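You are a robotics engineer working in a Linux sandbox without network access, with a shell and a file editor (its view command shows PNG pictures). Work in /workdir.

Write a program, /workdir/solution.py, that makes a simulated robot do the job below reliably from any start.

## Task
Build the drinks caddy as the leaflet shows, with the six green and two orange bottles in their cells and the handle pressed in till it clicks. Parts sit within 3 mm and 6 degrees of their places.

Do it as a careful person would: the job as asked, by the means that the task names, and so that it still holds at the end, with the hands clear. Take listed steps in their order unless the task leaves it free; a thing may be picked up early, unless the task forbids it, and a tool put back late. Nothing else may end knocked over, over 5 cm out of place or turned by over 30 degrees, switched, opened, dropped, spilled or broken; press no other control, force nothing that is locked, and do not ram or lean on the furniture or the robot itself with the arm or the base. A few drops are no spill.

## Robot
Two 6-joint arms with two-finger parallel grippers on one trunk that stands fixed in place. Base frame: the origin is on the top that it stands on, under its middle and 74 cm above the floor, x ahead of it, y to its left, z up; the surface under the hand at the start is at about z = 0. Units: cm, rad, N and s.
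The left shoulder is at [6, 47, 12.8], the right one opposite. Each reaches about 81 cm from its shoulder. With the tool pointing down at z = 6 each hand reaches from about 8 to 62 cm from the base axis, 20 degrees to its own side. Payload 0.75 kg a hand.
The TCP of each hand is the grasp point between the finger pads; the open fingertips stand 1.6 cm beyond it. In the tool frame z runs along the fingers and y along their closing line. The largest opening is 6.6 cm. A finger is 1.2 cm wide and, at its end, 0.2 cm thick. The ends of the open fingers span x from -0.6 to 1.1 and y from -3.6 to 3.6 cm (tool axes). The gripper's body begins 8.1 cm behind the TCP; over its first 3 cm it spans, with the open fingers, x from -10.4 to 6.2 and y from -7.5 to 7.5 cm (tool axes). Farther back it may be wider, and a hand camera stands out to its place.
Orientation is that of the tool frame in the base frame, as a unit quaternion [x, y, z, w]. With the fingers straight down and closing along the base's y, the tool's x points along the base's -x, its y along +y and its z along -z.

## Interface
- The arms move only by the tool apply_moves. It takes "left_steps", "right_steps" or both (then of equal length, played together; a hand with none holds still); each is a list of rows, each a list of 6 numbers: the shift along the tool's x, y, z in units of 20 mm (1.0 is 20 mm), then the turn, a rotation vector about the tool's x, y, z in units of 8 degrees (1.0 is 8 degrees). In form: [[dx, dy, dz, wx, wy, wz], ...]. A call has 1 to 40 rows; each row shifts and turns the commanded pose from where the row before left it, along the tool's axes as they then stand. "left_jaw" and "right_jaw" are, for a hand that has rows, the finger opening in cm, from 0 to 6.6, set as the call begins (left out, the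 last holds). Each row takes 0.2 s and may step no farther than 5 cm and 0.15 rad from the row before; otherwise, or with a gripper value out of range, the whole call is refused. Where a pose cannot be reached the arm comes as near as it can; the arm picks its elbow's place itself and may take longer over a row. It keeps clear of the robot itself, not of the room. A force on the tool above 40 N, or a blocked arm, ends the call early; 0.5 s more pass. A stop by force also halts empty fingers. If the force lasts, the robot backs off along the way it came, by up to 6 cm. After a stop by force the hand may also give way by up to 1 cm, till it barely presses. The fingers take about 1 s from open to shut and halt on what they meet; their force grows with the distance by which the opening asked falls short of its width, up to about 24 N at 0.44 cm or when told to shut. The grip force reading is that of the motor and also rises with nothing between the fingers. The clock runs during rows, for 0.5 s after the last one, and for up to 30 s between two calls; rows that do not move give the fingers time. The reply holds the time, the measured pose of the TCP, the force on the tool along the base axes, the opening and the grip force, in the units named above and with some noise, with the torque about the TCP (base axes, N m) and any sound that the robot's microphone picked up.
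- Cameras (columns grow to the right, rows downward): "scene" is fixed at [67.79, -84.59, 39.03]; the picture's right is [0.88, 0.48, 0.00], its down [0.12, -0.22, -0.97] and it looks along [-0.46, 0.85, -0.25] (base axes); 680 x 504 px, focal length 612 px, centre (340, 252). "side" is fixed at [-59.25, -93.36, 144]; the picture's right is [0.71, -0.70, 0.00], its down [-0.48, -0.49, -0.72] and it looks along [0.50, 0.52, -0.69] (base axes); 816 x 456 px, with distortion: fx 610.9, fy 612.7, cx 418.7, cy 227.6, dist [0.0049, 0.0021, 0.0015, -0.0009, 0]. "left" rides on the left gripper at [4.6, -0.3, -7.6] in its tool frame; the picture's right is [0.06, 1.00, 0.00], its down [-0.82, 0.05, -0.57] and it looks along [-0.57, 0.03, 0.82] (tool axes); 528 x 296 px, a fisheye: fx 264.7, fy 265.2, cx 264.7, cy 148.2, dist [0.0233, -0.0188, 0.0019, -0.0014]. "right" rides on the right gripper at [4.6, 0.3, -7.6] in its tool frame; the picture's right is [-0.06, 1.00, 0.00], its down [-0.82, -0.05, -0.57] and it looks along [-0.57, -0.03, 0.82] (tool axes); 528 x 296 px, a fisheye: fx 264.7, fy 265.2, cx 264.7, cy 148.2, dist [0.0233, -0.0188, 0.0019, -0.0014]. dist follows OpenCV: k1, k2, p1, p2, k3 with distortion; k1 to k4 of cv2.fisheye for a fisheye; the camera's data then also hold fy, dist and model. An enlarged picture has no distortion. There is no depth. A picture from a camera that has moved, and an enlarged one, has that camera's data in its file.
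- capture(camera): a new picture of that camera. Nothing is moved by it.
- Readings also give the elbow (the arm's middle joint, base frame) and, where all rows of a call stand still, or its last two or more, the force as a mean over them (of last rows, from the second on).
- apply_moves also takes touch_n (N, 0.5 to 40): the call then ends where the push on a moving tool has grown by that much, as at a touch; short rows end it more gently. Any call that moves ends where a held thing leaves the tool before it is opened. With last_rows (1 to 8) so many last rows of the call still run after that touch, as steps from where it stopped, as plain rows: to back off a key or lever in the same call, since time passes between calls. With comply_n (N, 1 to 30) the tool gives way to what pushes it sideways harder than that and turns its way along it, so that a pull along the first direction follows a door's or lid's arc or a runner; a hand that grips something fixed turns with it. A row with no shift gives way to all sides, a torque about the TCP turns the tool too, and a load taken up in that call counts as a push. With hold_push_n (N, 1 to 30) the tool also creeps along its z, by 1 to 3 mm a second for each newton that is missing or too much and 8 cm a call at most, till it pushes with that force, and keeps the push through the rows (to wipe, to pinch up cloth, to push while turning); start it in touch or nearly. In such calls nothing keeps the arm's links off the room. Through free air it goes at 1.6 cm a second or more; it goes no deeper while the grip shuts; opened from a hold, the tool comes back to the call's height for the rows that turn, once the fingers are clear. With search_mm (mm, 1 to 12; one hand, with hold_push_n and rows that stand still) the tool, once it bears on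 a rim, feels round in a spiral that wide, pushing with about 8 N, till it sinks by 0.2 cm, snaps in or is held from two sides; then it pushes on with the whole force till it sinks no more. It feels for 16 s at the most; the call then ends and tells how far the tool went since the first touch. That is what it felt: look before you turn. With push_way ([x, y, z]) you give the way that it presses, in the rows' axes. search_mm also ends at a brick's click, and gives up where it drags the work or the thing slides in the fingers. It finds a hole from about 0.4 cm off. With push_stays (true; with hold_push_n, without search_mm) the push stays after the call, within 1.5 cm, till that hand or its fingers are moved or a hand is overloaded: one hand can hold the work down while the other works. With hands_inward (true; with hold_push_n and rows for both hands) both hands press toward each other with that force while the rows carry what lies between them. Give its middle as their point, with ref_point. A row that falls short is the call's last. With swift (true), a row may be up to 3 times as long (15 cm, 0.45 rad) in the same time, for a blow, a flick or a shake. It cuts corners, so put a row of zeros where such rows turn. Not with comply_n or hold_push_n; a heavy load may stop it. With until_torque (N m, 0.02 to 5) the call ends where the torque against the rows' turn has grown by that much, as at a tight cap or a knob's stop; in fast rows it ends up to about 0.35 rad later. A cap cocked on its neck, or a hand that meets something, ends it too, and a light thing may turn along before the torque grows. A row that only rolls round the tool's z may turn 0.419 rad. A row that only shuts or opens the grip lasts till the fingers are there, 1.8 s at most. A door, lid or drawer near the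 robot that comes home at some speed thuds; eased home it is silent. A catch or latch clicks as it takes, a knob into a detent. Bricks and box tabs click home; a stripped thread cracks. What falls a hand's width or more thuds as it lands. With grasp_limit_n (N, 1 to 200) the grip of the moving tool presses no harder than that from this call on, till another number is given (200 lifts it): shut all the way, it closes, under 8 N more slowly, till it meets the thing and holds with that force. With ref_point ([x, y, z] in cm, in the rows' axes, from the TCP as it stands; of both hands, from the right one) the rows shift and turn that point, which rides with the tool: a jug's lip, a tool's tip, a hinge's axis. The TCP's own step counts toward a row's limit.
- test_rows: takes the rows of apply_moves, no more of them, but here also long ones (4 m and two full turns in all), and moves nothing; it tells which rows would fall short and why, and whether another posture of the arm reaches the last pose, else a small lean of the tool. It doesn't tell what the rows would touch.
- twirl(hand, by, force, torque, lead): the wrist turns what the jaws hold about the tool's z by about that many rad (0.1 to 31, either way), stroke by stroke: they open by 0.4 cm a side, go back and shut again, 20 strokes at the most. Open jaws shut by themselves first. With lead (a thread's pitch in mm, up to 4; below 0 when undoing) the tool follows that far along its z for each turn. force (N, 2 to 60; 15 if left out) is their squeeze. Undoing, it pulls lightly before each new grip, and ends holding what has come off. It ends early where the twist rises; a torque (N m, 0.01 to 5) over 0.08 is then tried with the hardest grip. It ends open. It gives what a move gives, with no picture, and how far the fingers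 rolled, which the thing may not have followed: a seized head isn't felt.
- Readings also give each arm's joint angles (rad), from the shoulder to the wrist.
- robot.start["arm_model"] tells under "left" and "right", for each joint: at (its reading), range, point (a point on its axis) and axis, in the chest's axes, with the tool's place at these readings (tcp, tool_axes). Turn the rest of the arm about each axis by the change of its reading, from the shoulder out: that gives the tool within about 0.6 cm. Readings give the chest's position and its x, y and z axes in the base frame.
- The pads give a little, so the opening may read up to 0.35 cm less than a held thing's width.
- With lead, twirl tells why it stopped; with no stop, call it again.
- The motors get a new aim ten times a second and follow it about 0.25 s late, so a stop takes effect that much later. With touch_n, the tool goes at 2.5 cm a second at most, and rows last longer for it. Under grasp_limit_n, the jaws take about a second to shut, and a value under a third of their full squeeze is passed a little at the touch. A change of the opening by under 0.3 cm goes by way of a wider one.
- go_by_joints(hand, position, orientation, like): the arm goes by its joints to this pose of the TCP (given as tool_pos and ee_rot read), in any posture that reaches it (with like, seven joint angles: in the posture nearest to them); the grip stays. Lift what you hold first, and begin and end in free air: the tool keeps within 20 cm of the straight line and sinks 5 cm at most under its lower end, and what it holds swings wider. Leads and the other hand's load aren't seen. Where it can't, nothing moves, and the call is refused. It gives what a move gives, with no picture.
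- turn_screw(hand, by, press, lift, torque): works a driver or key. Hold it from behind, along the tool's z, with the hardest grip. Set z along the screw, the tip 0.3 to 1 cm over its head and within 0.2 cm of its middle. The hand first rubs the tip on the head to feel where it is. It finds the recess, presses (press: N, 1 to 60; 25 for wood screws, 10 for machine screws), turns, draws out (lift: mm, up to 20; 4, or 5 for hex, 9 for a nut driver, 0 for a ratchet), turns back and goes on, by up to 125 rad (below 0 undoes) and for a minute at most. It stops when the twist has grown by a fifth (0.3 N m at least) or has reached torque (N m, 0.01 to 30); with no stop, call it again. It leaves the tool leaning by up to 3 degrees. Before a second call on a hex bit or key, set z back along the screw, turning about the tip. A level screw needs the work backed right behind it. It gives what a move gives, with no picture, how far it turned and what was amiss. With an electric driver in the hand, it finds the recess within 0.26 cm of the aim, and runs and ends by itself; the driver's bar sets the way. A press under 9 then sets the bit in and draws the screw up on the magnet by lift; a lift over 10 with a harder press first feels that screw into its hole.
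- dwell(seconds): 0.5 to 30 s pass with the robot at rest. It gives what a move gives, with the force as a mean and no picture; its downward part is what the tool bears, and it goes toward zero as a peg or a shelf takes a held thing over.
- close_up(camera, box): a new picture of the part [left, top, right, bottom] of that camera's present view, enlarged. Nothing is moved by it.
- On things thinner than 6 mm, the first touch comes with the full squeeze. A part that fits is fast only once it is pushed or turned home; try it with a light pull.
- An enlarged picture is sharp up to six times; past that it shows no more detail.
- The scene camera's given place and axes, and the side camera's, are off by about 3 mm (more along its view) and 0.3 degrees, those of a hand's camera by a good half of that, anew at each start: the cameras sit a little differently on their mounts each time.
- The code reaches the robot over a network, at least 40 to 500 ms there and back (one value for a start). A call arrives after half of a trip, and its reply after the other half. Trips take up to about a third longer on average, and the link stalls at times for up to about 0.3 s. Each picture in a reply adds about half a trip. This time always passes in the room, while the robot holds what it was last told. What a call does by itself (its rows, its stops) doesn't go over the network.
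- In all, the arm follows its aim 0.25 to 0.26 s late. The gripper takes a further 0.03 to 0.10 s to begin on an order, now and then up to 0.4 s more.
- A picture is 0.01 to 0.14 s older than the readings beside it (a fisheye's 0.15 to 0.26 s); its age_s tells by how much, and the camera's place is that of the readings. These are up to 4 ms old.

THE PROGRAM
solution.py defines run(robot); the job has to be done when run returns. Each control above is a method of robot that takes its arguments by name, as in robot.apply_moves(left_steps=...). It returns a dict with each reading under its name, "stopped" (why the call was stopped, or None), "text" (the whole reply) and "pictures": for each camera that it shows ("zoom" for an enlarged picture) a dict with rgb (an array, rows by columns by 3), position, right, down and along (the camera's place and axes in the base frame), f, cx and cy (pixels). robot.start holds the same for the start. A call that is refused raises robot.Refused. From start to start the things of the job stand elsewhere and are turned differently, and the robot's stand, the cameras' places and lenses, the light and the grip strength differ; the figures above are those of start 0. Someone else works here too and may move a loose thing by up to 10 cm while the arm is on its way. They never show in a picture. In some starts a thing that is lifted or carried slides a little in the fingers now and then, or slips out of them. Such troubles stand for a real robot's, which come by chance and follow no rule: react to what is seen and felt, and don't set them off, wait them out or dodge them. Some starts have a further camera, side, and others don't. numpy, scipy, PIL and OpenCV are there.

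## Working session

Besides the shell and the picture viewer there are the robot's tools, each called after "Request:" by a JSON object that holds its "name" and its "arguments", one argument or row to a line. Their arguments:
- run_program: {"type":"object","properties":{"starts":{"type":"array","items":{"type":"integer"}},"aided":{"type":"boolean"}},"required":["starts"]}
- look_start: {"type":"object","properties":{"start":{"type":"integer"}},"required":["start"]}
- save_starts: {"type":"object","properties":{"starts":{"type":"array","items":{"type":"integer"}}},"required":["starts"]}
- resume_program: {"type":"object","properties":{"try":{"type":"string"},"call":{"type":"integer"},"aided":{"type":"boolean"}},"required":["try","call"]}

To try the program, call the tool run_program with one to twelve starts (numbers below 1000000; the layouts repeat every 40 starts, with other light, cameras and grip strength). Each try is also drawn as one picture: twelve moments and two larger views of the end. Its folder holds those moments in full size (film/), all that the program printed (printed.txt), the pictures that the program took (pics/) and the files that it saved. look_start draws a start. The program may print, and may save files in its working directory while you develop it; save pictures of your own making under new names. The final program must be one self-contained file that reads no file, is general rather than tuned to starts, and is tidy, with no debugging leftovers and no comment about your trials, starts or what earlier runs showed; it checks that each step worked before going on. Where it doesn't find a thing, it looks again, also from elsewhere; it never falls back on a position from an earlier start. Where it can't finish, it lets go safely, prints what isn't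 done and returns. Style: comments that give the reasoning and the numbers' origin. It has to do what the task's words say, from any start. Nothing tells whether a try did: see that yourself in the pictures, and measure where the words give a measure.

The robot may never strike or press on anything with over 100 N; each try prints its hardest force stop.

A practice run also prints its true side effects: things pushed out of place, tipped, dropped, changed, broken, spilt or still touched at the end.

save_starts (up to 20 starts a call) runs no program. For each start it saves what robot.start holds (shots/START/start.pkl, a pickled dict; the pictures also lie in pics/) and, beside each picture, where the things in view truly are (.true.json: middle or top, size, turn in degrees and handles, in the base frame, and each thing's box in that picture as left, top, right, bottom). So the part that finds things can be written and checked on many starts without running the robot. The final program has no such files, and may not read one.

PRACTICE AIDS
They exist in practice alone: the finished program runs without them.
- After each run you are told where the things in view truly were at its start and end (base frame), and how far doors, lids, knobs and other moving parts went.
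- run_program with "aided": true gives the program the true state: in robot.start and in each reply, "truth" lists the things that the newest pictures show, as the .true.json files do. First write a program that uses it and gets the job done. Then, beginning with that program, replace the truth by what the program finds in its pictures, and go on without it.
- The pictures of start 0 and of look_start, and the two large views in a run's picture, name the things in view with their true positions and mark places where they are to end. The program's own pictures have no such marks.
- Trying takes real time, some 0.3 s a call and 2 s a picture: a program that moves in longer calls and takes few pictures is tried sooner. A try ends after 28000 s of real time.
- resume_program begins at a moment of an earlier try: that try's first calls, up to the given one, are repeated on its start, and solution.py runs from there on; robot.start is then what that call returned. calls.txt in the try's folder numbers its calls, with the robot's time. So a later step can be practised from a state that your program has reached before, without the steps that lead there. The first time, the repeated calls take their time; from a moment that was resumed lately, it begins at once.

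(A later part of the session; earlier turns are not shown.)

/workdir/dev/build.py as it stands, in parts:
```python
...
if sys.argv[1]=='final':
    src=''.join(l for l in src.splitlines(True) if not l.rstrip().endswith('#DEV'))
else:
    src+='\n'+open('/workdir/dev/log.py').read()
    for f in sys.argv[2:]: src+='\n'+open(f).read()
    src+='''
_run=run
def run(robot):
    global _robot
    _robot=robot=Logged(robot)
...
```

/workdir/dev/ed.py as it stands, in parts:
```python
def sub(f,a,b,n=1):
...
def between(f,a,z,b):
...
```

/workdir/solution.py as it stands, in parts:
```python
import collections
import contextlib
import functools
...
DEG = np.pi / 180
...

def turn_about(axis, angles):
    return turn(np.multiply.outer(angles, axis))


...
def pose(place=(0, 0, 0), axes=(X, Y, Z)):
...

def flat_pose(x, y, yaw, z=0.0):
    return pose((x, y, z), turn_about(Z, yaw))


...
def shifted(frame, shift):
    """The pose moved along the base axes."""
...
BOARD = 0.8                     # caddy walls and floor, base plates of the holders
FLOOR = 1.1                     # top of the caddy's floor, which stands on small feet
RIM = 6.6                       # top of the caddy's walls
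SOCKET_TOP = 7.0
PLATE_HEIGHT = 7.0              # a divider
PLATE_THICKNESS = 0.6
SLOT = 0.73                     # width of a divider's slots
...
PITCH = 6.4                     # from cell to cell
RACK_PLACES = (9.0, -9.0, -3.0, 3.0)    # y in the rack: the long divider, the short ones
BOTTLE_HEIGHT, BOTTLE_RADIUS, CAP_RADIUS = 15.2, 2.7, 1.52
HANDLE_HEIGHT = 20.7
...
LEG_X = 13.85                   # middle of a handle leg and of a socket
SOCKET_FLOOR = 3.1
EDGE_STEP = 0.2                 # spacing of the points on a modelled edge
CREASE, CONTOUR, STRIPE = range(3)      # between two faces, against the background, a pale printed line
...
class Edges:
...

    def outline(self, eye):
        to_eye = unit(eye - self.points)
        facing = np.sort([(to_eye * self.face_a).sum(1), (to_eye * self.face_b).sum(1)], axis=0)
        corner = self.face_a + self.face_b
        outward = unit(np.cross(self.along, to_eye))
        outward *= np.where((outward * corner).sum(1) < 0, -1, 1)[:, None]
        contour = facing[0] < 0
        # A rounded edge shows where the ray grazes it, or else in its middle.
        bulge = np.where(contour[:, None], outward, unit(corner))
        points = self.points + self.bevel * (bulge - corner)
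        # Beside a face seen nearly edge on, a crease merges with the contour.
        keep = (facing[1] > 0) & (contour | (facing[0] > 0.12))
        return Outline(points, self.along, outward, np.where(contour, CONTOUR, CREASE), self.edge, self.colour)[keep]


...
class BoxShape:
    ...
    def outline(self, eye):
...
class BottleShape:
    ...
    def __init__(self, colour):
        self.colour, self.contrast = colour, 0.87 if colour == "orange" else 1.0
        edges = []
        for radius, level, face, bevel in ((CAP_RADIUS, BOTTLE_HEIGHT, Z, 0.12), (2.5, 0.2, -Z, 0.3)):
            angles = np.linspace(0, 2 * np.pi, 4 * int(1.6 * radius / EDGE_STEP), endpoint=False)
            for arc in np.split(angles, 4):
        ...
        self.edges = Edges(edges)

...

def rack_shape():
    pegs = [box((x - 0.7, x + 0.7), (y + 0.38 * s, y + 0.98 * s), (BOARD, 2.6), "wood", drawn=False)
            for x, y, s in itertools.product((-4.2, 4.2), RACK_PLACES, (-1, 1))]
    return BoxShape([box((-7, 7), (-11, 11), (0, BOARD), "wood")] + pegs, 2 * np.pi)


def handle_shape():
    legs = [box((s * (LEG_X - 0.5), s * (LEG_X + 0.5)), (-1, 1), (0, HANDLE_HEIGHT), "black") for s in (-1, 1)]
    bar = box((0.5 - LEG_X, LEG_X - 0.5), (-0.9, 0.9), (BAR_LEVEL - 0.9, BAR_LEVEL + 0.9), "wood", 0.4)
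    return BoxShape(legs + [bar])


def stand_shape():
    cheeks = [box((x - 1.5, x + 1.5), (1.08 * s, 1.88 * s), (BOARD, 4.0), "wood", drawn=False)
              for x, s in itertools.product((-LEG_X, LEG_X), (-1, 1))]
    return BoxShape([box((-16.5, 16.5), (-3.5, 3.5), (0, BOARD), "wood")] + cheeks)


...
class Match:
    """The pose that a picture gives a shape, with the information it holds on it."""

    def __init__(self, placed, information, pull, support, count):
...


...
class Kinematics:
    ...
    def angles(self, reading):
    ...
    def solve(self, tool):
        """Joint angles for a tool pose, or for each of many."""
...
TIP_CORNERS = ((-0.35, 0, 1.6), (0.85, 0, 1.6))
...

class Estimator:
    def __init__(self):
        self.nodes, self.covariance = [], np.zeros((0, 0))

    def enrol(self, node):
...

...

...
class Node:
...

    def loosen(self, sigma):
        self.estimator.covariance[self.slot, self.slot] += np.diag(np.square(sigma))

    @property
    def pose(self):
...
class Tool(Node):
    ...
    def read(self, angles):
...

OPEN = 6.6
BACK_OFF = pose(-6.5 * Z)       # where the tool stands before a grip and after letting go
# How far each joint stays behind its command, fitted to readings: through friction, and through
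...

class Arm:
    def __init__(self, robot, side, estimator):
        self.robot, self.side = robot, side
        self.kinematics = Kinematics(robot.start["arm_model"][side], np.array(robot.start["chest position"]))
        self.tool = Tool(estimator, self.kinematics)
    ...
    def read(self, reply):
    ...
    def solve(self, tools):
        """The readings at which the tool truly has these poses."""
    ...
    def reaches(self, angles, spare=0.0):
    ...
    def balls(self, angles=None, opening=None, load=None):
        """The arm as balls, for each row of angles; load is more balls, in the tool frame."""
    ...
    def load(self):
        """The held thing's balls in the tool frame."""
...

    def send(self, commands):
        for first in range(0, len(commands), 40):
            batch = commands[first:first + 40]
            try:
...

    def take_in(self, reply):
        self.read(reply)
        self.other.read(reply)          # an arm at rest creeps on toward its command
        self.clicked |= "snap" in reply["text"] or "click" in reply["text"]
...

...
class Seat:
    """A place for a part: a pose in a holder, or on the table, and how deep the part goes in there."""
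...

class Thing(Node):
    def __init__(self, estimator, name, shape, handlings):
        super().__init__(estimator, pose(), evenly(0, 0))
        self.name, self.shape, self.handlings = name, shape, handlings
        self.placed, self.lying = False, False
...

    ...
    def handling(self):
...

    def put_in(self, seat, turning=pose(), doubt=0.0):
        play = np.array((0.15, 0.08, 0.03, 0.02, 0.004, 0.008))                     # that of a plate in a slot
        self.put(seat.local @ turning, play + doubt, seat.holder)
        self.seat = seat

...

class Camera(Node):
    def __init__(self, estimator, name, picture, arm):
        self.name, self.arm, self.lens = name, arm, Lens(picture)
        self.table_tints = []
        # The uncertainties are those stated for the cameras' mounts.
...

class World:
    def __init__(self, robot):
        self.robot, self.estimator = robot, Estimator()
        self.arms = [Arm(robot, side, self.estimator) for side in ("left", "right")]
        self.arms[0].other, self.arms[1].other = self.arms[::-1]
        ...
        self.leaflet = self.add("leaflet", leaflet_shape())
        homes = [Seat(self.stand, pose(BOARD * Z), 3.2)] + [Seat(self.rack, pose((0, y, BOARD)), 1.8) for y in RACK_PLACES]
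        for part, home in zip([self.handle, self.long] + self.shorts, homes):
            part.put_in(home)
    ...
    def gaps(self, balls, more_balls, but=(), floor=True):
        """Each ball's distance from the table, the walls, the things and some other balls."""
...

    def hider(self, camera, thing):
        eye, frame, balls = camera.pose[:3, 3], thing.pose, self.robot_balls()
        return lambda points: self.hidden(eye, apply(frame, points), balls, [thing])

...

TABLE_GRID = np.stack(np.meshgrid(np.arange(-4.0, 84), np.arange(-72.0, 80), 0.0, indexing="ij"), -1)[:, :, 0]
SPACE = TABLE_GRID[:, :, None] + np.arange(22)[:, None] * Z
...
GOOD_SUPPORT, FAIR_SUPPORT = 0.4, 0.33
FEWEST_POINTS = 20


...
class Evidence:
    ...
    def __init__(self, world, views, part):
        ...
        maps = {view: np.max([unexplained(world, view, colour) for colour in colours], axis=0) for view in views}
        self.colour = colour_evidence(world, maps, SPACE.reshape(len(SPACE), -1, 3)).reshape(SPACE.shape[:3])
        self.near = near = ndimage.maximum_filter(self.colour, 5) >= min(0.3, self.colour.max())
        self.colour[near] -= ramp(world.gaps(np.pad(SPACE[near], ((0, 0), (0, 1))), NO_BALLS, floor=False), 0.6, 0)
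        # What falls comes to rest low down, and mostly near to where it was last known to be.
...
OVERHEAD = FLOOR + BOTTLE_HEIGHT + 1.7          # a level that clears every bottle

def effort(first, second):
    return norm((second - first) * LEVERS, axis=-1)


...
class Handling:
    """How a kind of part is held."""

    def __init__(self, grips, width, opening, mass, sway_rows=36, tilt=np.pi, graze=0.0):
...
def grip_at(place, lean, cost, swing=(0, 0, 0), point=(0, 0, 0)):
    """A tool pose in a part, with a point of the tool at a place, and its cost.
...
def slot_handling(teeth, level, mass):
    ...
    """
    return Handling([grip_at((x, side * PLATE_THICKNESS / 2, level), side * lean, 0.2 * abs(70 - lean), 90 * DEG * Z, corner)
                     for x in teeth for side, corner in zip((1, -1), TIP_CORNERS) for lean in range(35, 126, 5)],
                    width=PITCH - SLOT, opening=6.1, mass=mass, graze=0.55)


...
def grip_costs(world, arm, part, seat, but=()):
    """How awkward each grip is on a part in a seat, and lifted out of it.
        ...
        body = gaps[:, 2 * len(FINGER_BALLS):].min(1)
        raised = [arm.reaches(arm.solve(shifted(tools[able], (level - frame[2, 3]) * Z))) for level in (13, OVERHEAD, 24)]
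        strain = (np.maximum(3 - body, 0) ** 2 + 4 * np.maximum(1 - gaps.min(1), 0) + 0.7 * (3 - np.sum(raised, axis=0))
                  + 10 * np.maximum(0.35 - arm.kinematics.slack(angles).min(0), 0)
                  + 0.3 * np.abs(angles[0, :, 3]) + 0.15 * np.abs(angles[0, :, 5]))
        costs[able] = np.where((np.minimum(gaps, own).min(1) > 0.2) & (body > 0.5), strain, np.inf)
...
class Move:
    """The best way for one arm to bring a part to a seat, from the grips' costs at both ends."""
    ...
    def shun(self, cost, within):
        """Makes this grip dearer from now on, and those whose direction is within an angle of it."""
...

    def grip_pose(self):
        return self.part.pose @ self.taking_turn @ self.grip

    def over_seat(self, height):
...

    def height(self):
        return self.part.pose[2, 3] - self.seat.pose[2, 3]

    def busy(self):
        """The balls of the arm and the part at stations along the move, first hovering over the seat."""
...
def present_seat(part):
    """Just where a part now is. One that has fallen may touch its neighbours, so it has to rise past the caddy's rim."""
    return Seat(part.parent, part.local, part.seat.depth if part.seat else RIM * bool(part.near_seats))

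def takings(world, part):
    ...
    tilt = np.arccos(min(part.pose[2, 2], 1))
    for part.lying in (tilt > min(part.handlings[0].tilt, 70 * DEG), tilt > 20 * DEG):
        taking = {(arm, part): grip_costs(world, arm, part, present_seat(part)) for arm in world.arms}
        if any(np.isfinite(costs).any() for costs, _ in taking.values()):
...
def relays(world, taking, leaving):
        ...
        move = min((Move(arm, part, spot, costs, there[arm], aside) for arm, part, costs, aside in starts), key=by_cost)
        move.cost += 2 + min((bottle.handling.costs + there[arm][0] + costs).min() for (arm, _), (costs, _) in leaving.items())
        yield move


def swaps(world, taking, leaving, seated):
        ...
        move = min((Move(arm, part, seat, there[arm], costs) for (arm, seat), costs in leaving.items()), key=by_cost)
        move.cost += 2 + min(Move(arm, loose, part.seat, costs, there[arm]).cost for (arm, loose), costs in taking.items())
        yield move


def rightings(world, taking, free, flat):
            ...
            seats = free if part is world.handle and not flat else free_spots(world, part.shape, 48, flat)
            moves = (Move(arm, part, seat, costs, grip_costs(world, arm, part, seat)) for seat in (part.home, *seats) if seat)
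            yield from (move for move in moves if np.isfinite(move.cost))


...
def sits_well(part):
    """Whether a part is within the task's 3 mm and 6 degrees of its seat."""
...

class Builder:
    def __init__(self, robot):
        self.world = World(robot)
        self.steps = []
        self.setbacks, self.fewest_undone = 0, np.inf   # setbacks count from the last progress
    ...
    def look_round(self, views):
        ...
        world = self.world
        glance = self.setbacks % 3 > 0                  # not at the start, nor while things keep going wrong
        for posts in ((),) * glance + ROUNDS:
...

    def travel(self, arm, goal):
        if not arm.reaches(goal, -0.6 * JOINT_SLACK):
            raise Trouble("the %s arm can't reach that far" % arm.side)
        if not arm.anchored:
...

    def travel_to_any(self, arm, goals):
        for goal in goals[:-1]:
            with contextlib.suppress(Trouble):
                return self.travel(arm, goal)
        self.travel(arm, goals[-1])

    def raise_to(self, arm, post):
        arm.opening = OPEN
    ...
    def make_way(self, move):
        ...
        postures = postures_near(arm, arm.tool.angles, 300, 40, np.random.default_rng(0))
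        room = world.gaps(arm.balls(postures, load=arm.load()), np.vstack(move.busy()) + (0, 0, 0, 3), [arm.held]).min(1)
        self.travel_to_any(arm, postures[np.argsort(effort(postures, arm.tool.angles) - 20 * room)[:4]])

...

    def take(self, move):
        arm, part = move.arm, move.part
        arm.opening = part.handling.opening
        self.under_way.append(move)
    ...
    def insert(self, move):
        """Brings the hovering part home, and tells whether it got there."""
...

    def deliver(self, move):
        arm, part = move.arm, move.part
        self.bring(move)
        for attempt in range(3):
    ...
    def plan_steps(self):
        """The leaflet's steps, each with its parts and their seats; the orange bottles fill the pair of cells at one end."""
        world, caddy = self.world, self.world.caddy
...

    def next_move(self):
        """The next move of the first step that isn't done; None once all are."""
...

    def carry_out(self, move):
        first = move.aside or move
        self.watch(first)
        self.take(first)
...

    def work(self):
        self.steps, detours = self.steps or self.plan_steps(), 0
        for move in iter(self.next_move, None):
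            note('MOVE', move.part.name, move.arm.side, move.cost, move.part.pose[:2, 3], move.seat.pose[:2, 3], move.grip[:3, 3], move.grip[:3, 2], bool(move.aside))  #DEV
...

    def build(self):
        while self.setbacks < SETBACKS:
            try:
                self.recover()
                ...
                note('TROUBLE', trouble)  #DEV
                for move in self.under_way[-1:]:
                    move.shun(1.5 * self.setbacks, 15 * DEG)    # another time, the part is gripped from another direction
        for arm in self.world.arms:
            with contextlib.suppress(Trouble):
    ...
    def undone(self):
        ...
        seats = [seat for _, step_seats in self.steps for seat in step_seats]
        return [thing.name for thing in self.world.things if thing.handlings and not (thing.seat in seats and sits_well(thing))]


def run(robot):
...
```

View /workdir/view/a.png

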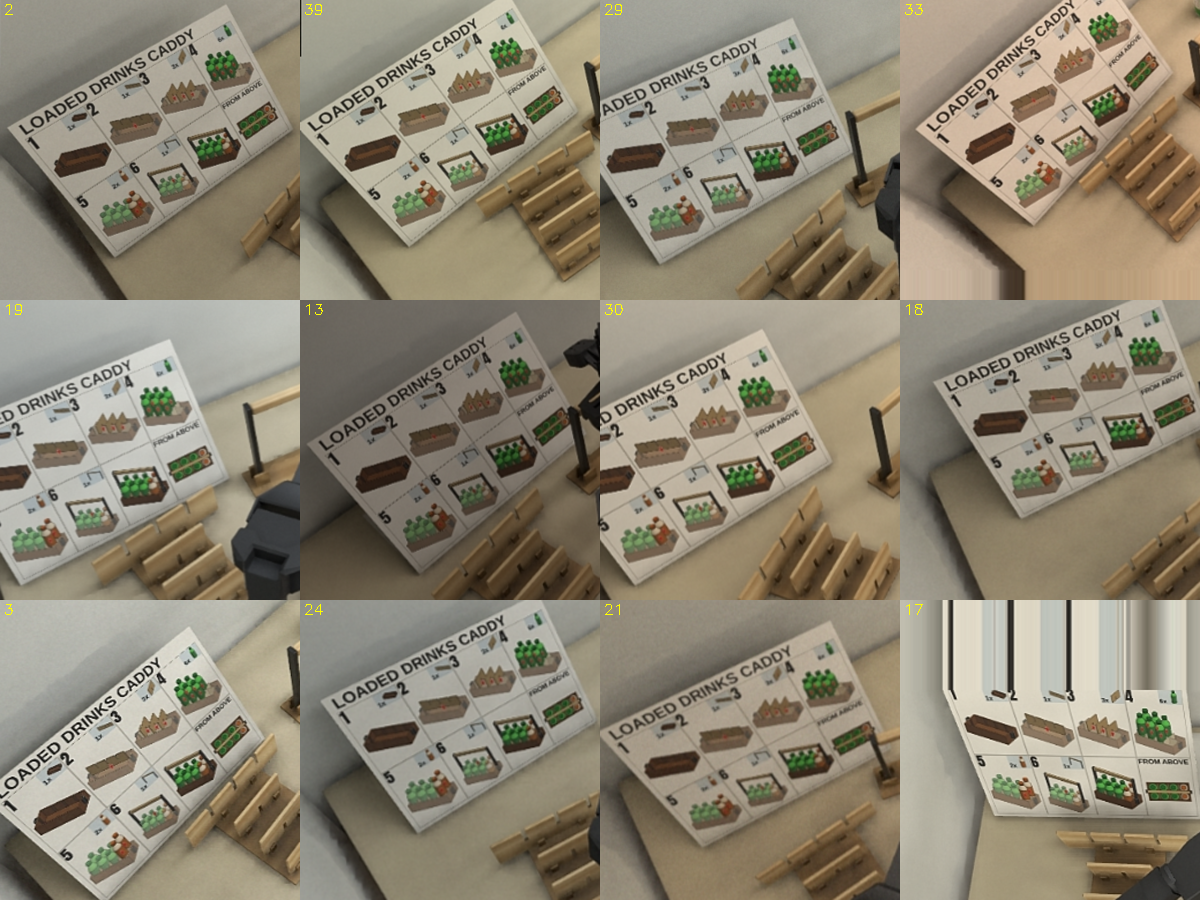

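```bash
cd /workdir && cat dev/ed.py && python3 - <<'E'
import sys
sys.path.insert(0,'dev')
from ed import *
sub('a','import collections\n','''"""Builds the drinks caddy in the leaflet's order: long divider, short dividers, green bottles, orange bottles, handle.

The parts have about a millimetre of play, while the arms' readings are several millimetres and degrees off. So all
is measured in pictures: known shapes are fitted to edges, and one filter turns the fits into the things' poses and
the arms' true offsets. One hand carries a part while the other hand's camera watches it go in. Each grip is checked
by the fingers' opening, each seated part by a look, and the handle by its click. After a setback the robot gets
clear, looks round and plans anew from what it finds.
"""

import collections
''')
sub('a','''def turn_about(axis, angles):
''','''def turn_about(axis, angles):
    """Rotation matrix for an angle about an axis, or for each of many angles."""
''')
sub('a','''def flat_pose(x, y, yaw, z=0.0):
''','''def flat_pose(x, y, yaw, z=0.0):
    """The pose of something that stands upright."""
''')
sub('b','BOTTLE_HEIGHT, BOTTLE_RADIUS, CAP_RADIUS = 15.2, 2.7, 1.52','BOTTLE_HEIGHT, BOTTLE_RADIUS, CAP_RADIUS = 15.2, 2.7, 1.52')
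sub('b','SOCKET_TOP = 7.0\n','SOCKET_FLOOR, SOCKET_TOP = 3.1, 7.0\n')
sub('b','SOCKET_FLOOR = 3.1\nEDGE','EDGE')
sub('b','''        self.colour, self.contrast = colour, 0.87 if colour == "orange" else 1.0
''','''        self.colour = colour
        self.contrast = 0.87 if colour == "orange" else 1.0     # orange stands out less from the table and the wood
''')
sub('b','''    def outline(self, eye):
        to_eye = unit''','''    def outline(self, eye):
        """The edges that face an eye; the eye is given in the shape's own frame."""
        to_eye = unit''')
sub('b','''def rack_shape():
''','''def rack_shape():
    """A board with pairs of pegs that hold the dividers upright."""
''')
sub('b','''def handle_shape():
''','''def handle_shape():
    """Two black legs with a wooden bar between their tops."""
''')
sub('b','''def stand_shape():
''','''def stand_shape():
    """A board with cheeks that hold the handle's legs."""
''')
sub('c','''    """The pose that a picture gives a shape, with the information it holds on it."""
''','''    """The pose that a picture gives a shape.

    information and pull are the matrix and right side of the fit's normal equations at that pose;
    support is the share of the outline's count points that lie on edges.
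    """
''')
sub('e','''class Estimator:
''','''class Estimator:
    """The joint covariance of all nodes, six errors to each."""

''')
sub('e','''    def loosen(self, sigma):
''','''    def loosen(self, sigma):
        """Makes the pose less certain."""
''')
sub('f','''class Arm:
''','''class Arm:
    """One arm, moved by the true poses of its tool."""

''')
sub('f','OPEN = 6.6\n',"OPEN = 6.6                      # the fingers' largest opening\n")
sub('f','''    def send(self, commands):
''','''    def send(self, commands):
        """Plays joint commands, in calls of the 40 rows that the robot takes at once."""
''')
sub('f','''    def take_in(self, reply):
''','''    def take_in(self, reply):
        """Reads a reply, and raises Trouble if the move was cut short or the load is gone."""
''')
sub('g','''class Thing(Node):
''','''class Thing(Node):
    """Something on the table; those that have handlings are the parts to be moved."""

''')
sub('g','''    def put_in(self, seat, turning=pose(), doubt=0.0):
        play = np.array((0.15, 0.08, 0.03, 0.02, 0.004, 0.008))                     # that of a plate in a slot
''','''    def put_in(self, seat, turning=pose(), doubt=0.0):
        """Takes it to sit in a seat, give or take the play of a plate in a slot and some more doubt."""
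        play = np.array((0.15, 0.08, 0.03, 0.02, 0.004, 0.008))
''')
sub('g','''class Camera(Node):
''','''class Camera(Node):
    """A camera that is fixed in the room, or rides on an arm."""

''')
sub('g','''class World:
''','''class World:
    """The arms, cameras and things; the parts are first looked for in their holders."""

''')
sub('g','''        homes = [Seat(self.stand, pose(BOARD * Z), 3.2)] + [Seat(self.rack, pose((0, y, BOARD)), 1.8) for y in RACK_PLACES]
''','''        homes = [Seat(self.stand, pose(BOARD * Z), CHEEK_TOP - BOARD)]
        homes += [Seat(self.rack, pose((0, y, BOARD)), PEG_TOP - BOARD) for y in RACK_PLACES]
''')
sub('b','(BOARD, 2.6), "wood", drawn=False','(BOARD, PEG_TOP), "wood", drawn=False')
sub('b','(BOARD, 4.0), "wood", drawn=False','(BOARD, CHEEK_TOP), "wood", drawn=False')
sub('b','BOTTLE_HEIGHT, BOTTLE_RADIUS, CAP_RADIUS =','PEG_TOP, CHEEK_TOP = 2.6, 4.0   # what holds the parts in the rack and in the stand\nBOTTLE_HEIGHT, BOTTLE_RADIUS, CAP_RADIUS =')
sub('g','''    def hider(self, camera, thing):
''','''    def hider(self, camera, thing):
        """A function that tells which points of a thing are hidden from a camera."""
''')
sub('h','TABLE_GRID = np.stack','# A grid of 1 cm over the whole table, and the space above it up to the top of the handle.\nTABLE_GRID = np.stack')
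sub('h','FEWEST_POINTS = 20\n','FEWEST_POINTS = 20              # an outline with fewer points in view fits almost anywhere\n')
sub('i','''def effort(first, second):
''','''def effort(first, second):
    """The length of the way between two postures, about in cm."""
''')
sub('i','''    return Handling([grip_at((x, side * PLATE_THICKNESS / 2, level), side * lean, 0.2 * abs(70 - lean), 90 * DEG * Z, corner)
                     for x in teeth for side, corner in zip((1, -1), TIP_CORNERS) for lean in range(35, 126, 5)],
                    width=PITCH - SLOT, opening=6.1, mass=mass, graze=0.55)
''','''    grips = [grip_at((x, side * PLATE_THICKNESS / 2, level), side * lean, 0.2 * abs(70 - lean), 90 * DEG * Z, corner)
             for x in teeth for side, corner in zip((1, -1), TIP_CORNERS) for lean in range(35, 126, 5)]
    return Handling(grips, width=PITCH - SLOT, opening=6.1, mass=mass, graze=0.55)
''')
sub('i','''    """How a kind of part is held."""
''','''    """How a kind of part is held: its grips, its width between the pads, the opening to come with, its mass in kg."""
''')
sub('i','''        raised = [arm.reaches(arm.solve(shifted(tools[able], (level - frame[2, 3]) * Z))) for level in (13, OVERHEAD, 24)]
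''','''        raised = [arm.reaches(arm.solve(shifted(tools[able], (level - frame[2, 3]) * Z)))
                  for level in (13, OVERHEAD, 24)]
        # Good grips have room round the hand, can be lifted high, and leave the joints far from their limits.
''')
sub('i','''    """Just where a part now is. One that has fallen may touch its neighbours, so it has to rise past the caddy's rim."""
''','''    """Just where a part now is. A fallen one may touch its neighbours, so it has to rise past the caddy's rim."""
''')
sub('i','''    for part.lying in (tilt > min(part.handlings[0].tilt, 70 * DEG), tilt > 20 * DEG):
''','''    for most_tilt in (min(part.handlings[0].tilt, 70 * DEG), 20 * DEG):
        part.lying = tilt > most_tilt
''')
sub('i','''        move.cost += 2 + min((bottle.handling.costs + there[arm][0] + costs).min() for (arm, _), (costs, _) in leaving.items())
''','''        move.cost += 2 + min((bottle.handling.costs + there[arm][0] + costs).min()
                             for (arm, _), (costs, _) in leaving.items())
''')
sub('i','''        move.cost += 2 + min(Move(arm, loose, part.seat, costs, there[arm]).cost for (arm, loose), costs in taking.items())
''','''        move.cost += 2 + min(Move(arm, loose, part.seat, costs, there[arm]).cost
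                             for (arm, loose), costs in taking.items())
''')
sub('i','''            moves = (Move(arm, part, seat, costs, grip_costs(world, arm, part, seat)) for seat in (part.home, *seats) if seat)
''','''            moves = (Move(arm, part, seat, costs, grip_costs(world, arm, part, seat))
                     for seat in (part.home, *seats) if seat)
''')
sub('i','''    def grip_pose(self):
''','''    def grip_pose(self):
        """The tool's pose for taking the part."""
''')
sub('i','''    def height(self):
''','''    def height(self):
        """How high the part now is over its seat."""
''')
sub('j','''        room = world.gaps(arm.balls(postures, load=arm.load()), np.vstack(move.busy()) + (0, 0, 0, 3), [arm.held]).min(1)
''','''        swept = np.vstack(move.busy()) + (0, 0, 0, 3)
        room = world.gaps(arm.balls(postures, load=arm.load()), swept, [arm.held]).min(1)
''')
sub('j','''class Builder:
''','''class Builder:
    """Does the job move by move, and gets over setbacks."""

''')
sub('j','# not at the start, nor while things keep going wrong','# not at first, nor while things keep going wrong')
between('j','''        """The leaflet's steps, each''','''    def next_move(self):''','''        """The leaflet's steps, each with its parts and their seats."""
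        world, caddy = self.world, self.world.caddy
        # The orange bottles fill the pair of cells at one end. The ends are alike; the right one is nearer the bottles.
        end = 1 if caddy.pose[1, 0] < 0 else -1
        cells = [Seat(caddy, pose((end * x * PITCH, y * PITCH, FLOOR)), PLATE_HEIGHT)
                 for x in (-1.5, -0.5, 0.5, 1.5) for y in (-0.5, 0.5)]
        crossings = [Seat(caddy, flat_pose(x, 0, np.pi / 2, FLOOR), RIM - FLOOR) for x in (-PITCH, 0, PITCH)]
        return [([world.long], [Seat(caddy, pose(FLOOR * Z), RIM - FLOOR)]),
                (world.shorts, crossings),
                (world.greens, cells[:6]),
                (world.oranges, cells[6:]),
                ([world.handle], [Seat(caddy, pose(SOCKET_FLOOR * Z), SOCKET_TOP - SOCKET_FLOOR)])]

''')
sub('j','''                for move in self.under_way[-1:]:
                    move.shun(1.5 * self.setbacks, 15 * DEG)    # another time, the part is gripped from another direction
''','''                if self.under_way:
                    # Another time, the part is gripped from another direction.
                    self.under_way[-1].shun(1.5 * self.setbacks, 15 * DEG)
''')
sub('j','''        return [thing.name for thing in self.world.things if thing.handlings and not (thing.seat in seats and sits_well(thing))]
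''','''        return [thing.name for thing in self.world.things
                if thing.handlings and not (thing.seat in seats and sits_well(thing))]
''')
sub('j','''    def travel(self, arm, goal):
''','''    def travel(self, arm, goal):
        """Takes an arm to a posture, round whatever is in the way."""
''')
sub('j','''    def travel_to_any(self, arm, goals):
        for goal in goals[:-1]:
            with contextlib.suppress(Trouble):
                return self.travel(arm, goal)
''','''    def travel_to_any(self, arm, goals):
        """Takes an arm to the first of some postures that it can get to."""
        for goal in goals[:-1]:
            with contextlib.suppress(Trouble):
                self.travel(arm, goal)
                return
''')
sub('j','''    def take(self, move):
''','''    def take(self, move):
        """Goes to the part, looks again from close by, grips it and lifts it clear."""
''')
sub('j','''    def deliver(self, move):
''','''    def deliver(self, move):
        """Sets the held part into its seat; if it jams, it is lifted out and lined up anew."""
''')
sub('j','''    def carry_out(self, move):
''','''    def carry_out(self, move):
        """Makes a move; what is in its way is lifted first and put back afterwards."""
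''')
sub('j','''    def work(self):
''','''    def work(self):
        """Makes moves till all steps are done; one that can't be made is planned anew with another grip."""
''')
sub('j','''    def build(self):
''','''    def build(self):
        """Works till the caddy is built or the setbacks are too many, and leaves the hands empty and clear."""
''')
E
python3 - <<'E'
import re
p='/workdir/dev/build.py';s=open(p).read()
s=s.replace("endswith('#DEV'))\n","endswith('#DEV'))\n    src=src.replace('\\n\\n\\n    ','\\n\\n    ')\n")
open(p,'w').write(s)
E
python3 dev/build.py final && awk 'length>120{print FILENAME": "FNR}' solution.py; grep -n -E 'note\(|keep\(|record|#DEV|open\(|self\.miss' solution.py; sed -n '/def plan_steps/,/def next_move/p' solution.py; python3 - <<'E'
import ast,collections,re
src=open('/workdir/solution.py').read();t=ast.parse(src)
words=collections.Counter()
for n in ast.walk(t):
    if isinstance(n,ast.Name) and isinstance(n.ctx,ast.Load): words[n.id]+=1
    if isinstance(n,ast.Attribute) and isinstance(n.ctx,ast.Load): words[n.attr]+=1
for n in ast.walk(t):
    if isinstance(n,(ast.FunctionDef,ast.ClassDef)) and not words[n.name] and not n.name.startswith('__'): print('unused def',n.name)
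    if isinstance(n,ast.Name) and isinstance(n.ctx,ast.Store) and not words[n.id] and n.id!='_': print('unused name',n.id,n.lineno)
    if isinstance(n,ast.Attribute) and isinstance(n.ctx,ast.Store) and not words[n.attr]: print('unused attr',n.attr,n.lineno)
for f in ast.walk(t):
    if isinstance(f,ast.FunctionDef):
        loads={n.id for n in ast.walk(f) if isinstance(n,ast.Name) and isinstance(n.ctx,ast.Load)}
        for n in ast.walk(f):
            if isinstance(n,ast.Name) and isinstance(n.ctx,ast.Store) and n.id not in loads and n.id!='_': print('unused local',f.name,n.id)
        for a in f.args.args:
            if a.arg not in loads and a.arg!='self': print('unused arg',f.name,a.arg)
print([src[:m.start()].count('\n') for m in re.finditer(r'\n\n\n\n| +\n',src)])
E
```

```text
def sub(f,a,b,n=1):
    import glob
    f=glob.glob('/workdir/src/'+f+'*')[0];s=open(f).read();assert a in s,(f,a);open(f,'w').write(s.replace(a,b) if n==0 else s.replace(a,b,n))
def between(f,a,z,b):
    import glob
    f=glob.glob('/workdir/src/'+f+'*')[0];s=open(f).read();i=s.index(a);j=s.index(z,i) if z else len(s);open(f,'w').write(s[:i]+b+s[j:])
2312 lines
    def plan_steps(self):
        """The leaflet's steps, each with its parts and their seats."""
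        world, caddy = self.world, self.world.caddy
        # The orange bottles fill the pair of cells at one end. The ends are alike; the right one is nearer the bottles.
        end = 1 if caddy.pose[1, 0] < 0 else -1
        cells = [Seat(caddy, pose((end * x * PITCH, y * PITCH, FLOOR)), PLATE_HEIGHT)
                 for x in (-1.5, -0.5, 0.5, 1.5) for y in (-0.5, 0.5)]
        crossings = [Seat(caddy, flat_pose(x, 0, np.pi / 2, FLOOR), RIM - FLOOR) for x in (-PITCH, 0, PITCH)]
        return [([world.long], [Seat(caddy, pose(FLOOR * Z), RIM - FLOOR)]),
                (world.shorts, crossings),
                (world.greens, cells[:6]),
                (world.oranges, cells[6:]),
                ([world.handle], [Seat(caddy, pose(SOCKET_FLOOR * Z), SOCKET_TOP - SOCKET_FLOOR)])]

    def next_move(self):
unused def run
unused local likely_places score
unused local likely_places score
[]
```

```bash
cd /workdir && cat dev/ps.sh; timeout 500 python3 dev/plansim.py 18 2>&1 | tail -3 | cut -c1-200; python3 dev/build.py final; python3 -c "import solution; print(solution.run)"; md5sum solution.py; rm -rf __pycache__
```

```text
# ps.sh: plans all layouts; prints only the failures
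cd /workdir; export OMP_NUM_THREADS=1; seq 0 39 | xargs -P2 -n5 python3 dev/plansim.py > /tmp/plans 2>&1; grep -v "^[0-9]* ok " /tmp/plans | uniq | cut -c1-160 | head -12; grep -c "^[0-9]* ok " /tmp/plans
18 ok lL10:1 sL20:3 sL-10:1 sL10:0 gR30:2 gR30:1 gR10:2 gR20:0 gR20:1 gR20:1 oR40:3 oR20:1 hL0:5 | 814s cpu 32s surv 3.1 gap 1.0 look -0.17
2312 lines
<function run at 0x7f85be568a40>
9e5123b7893156b116878f23a74707b1  solution.py
```

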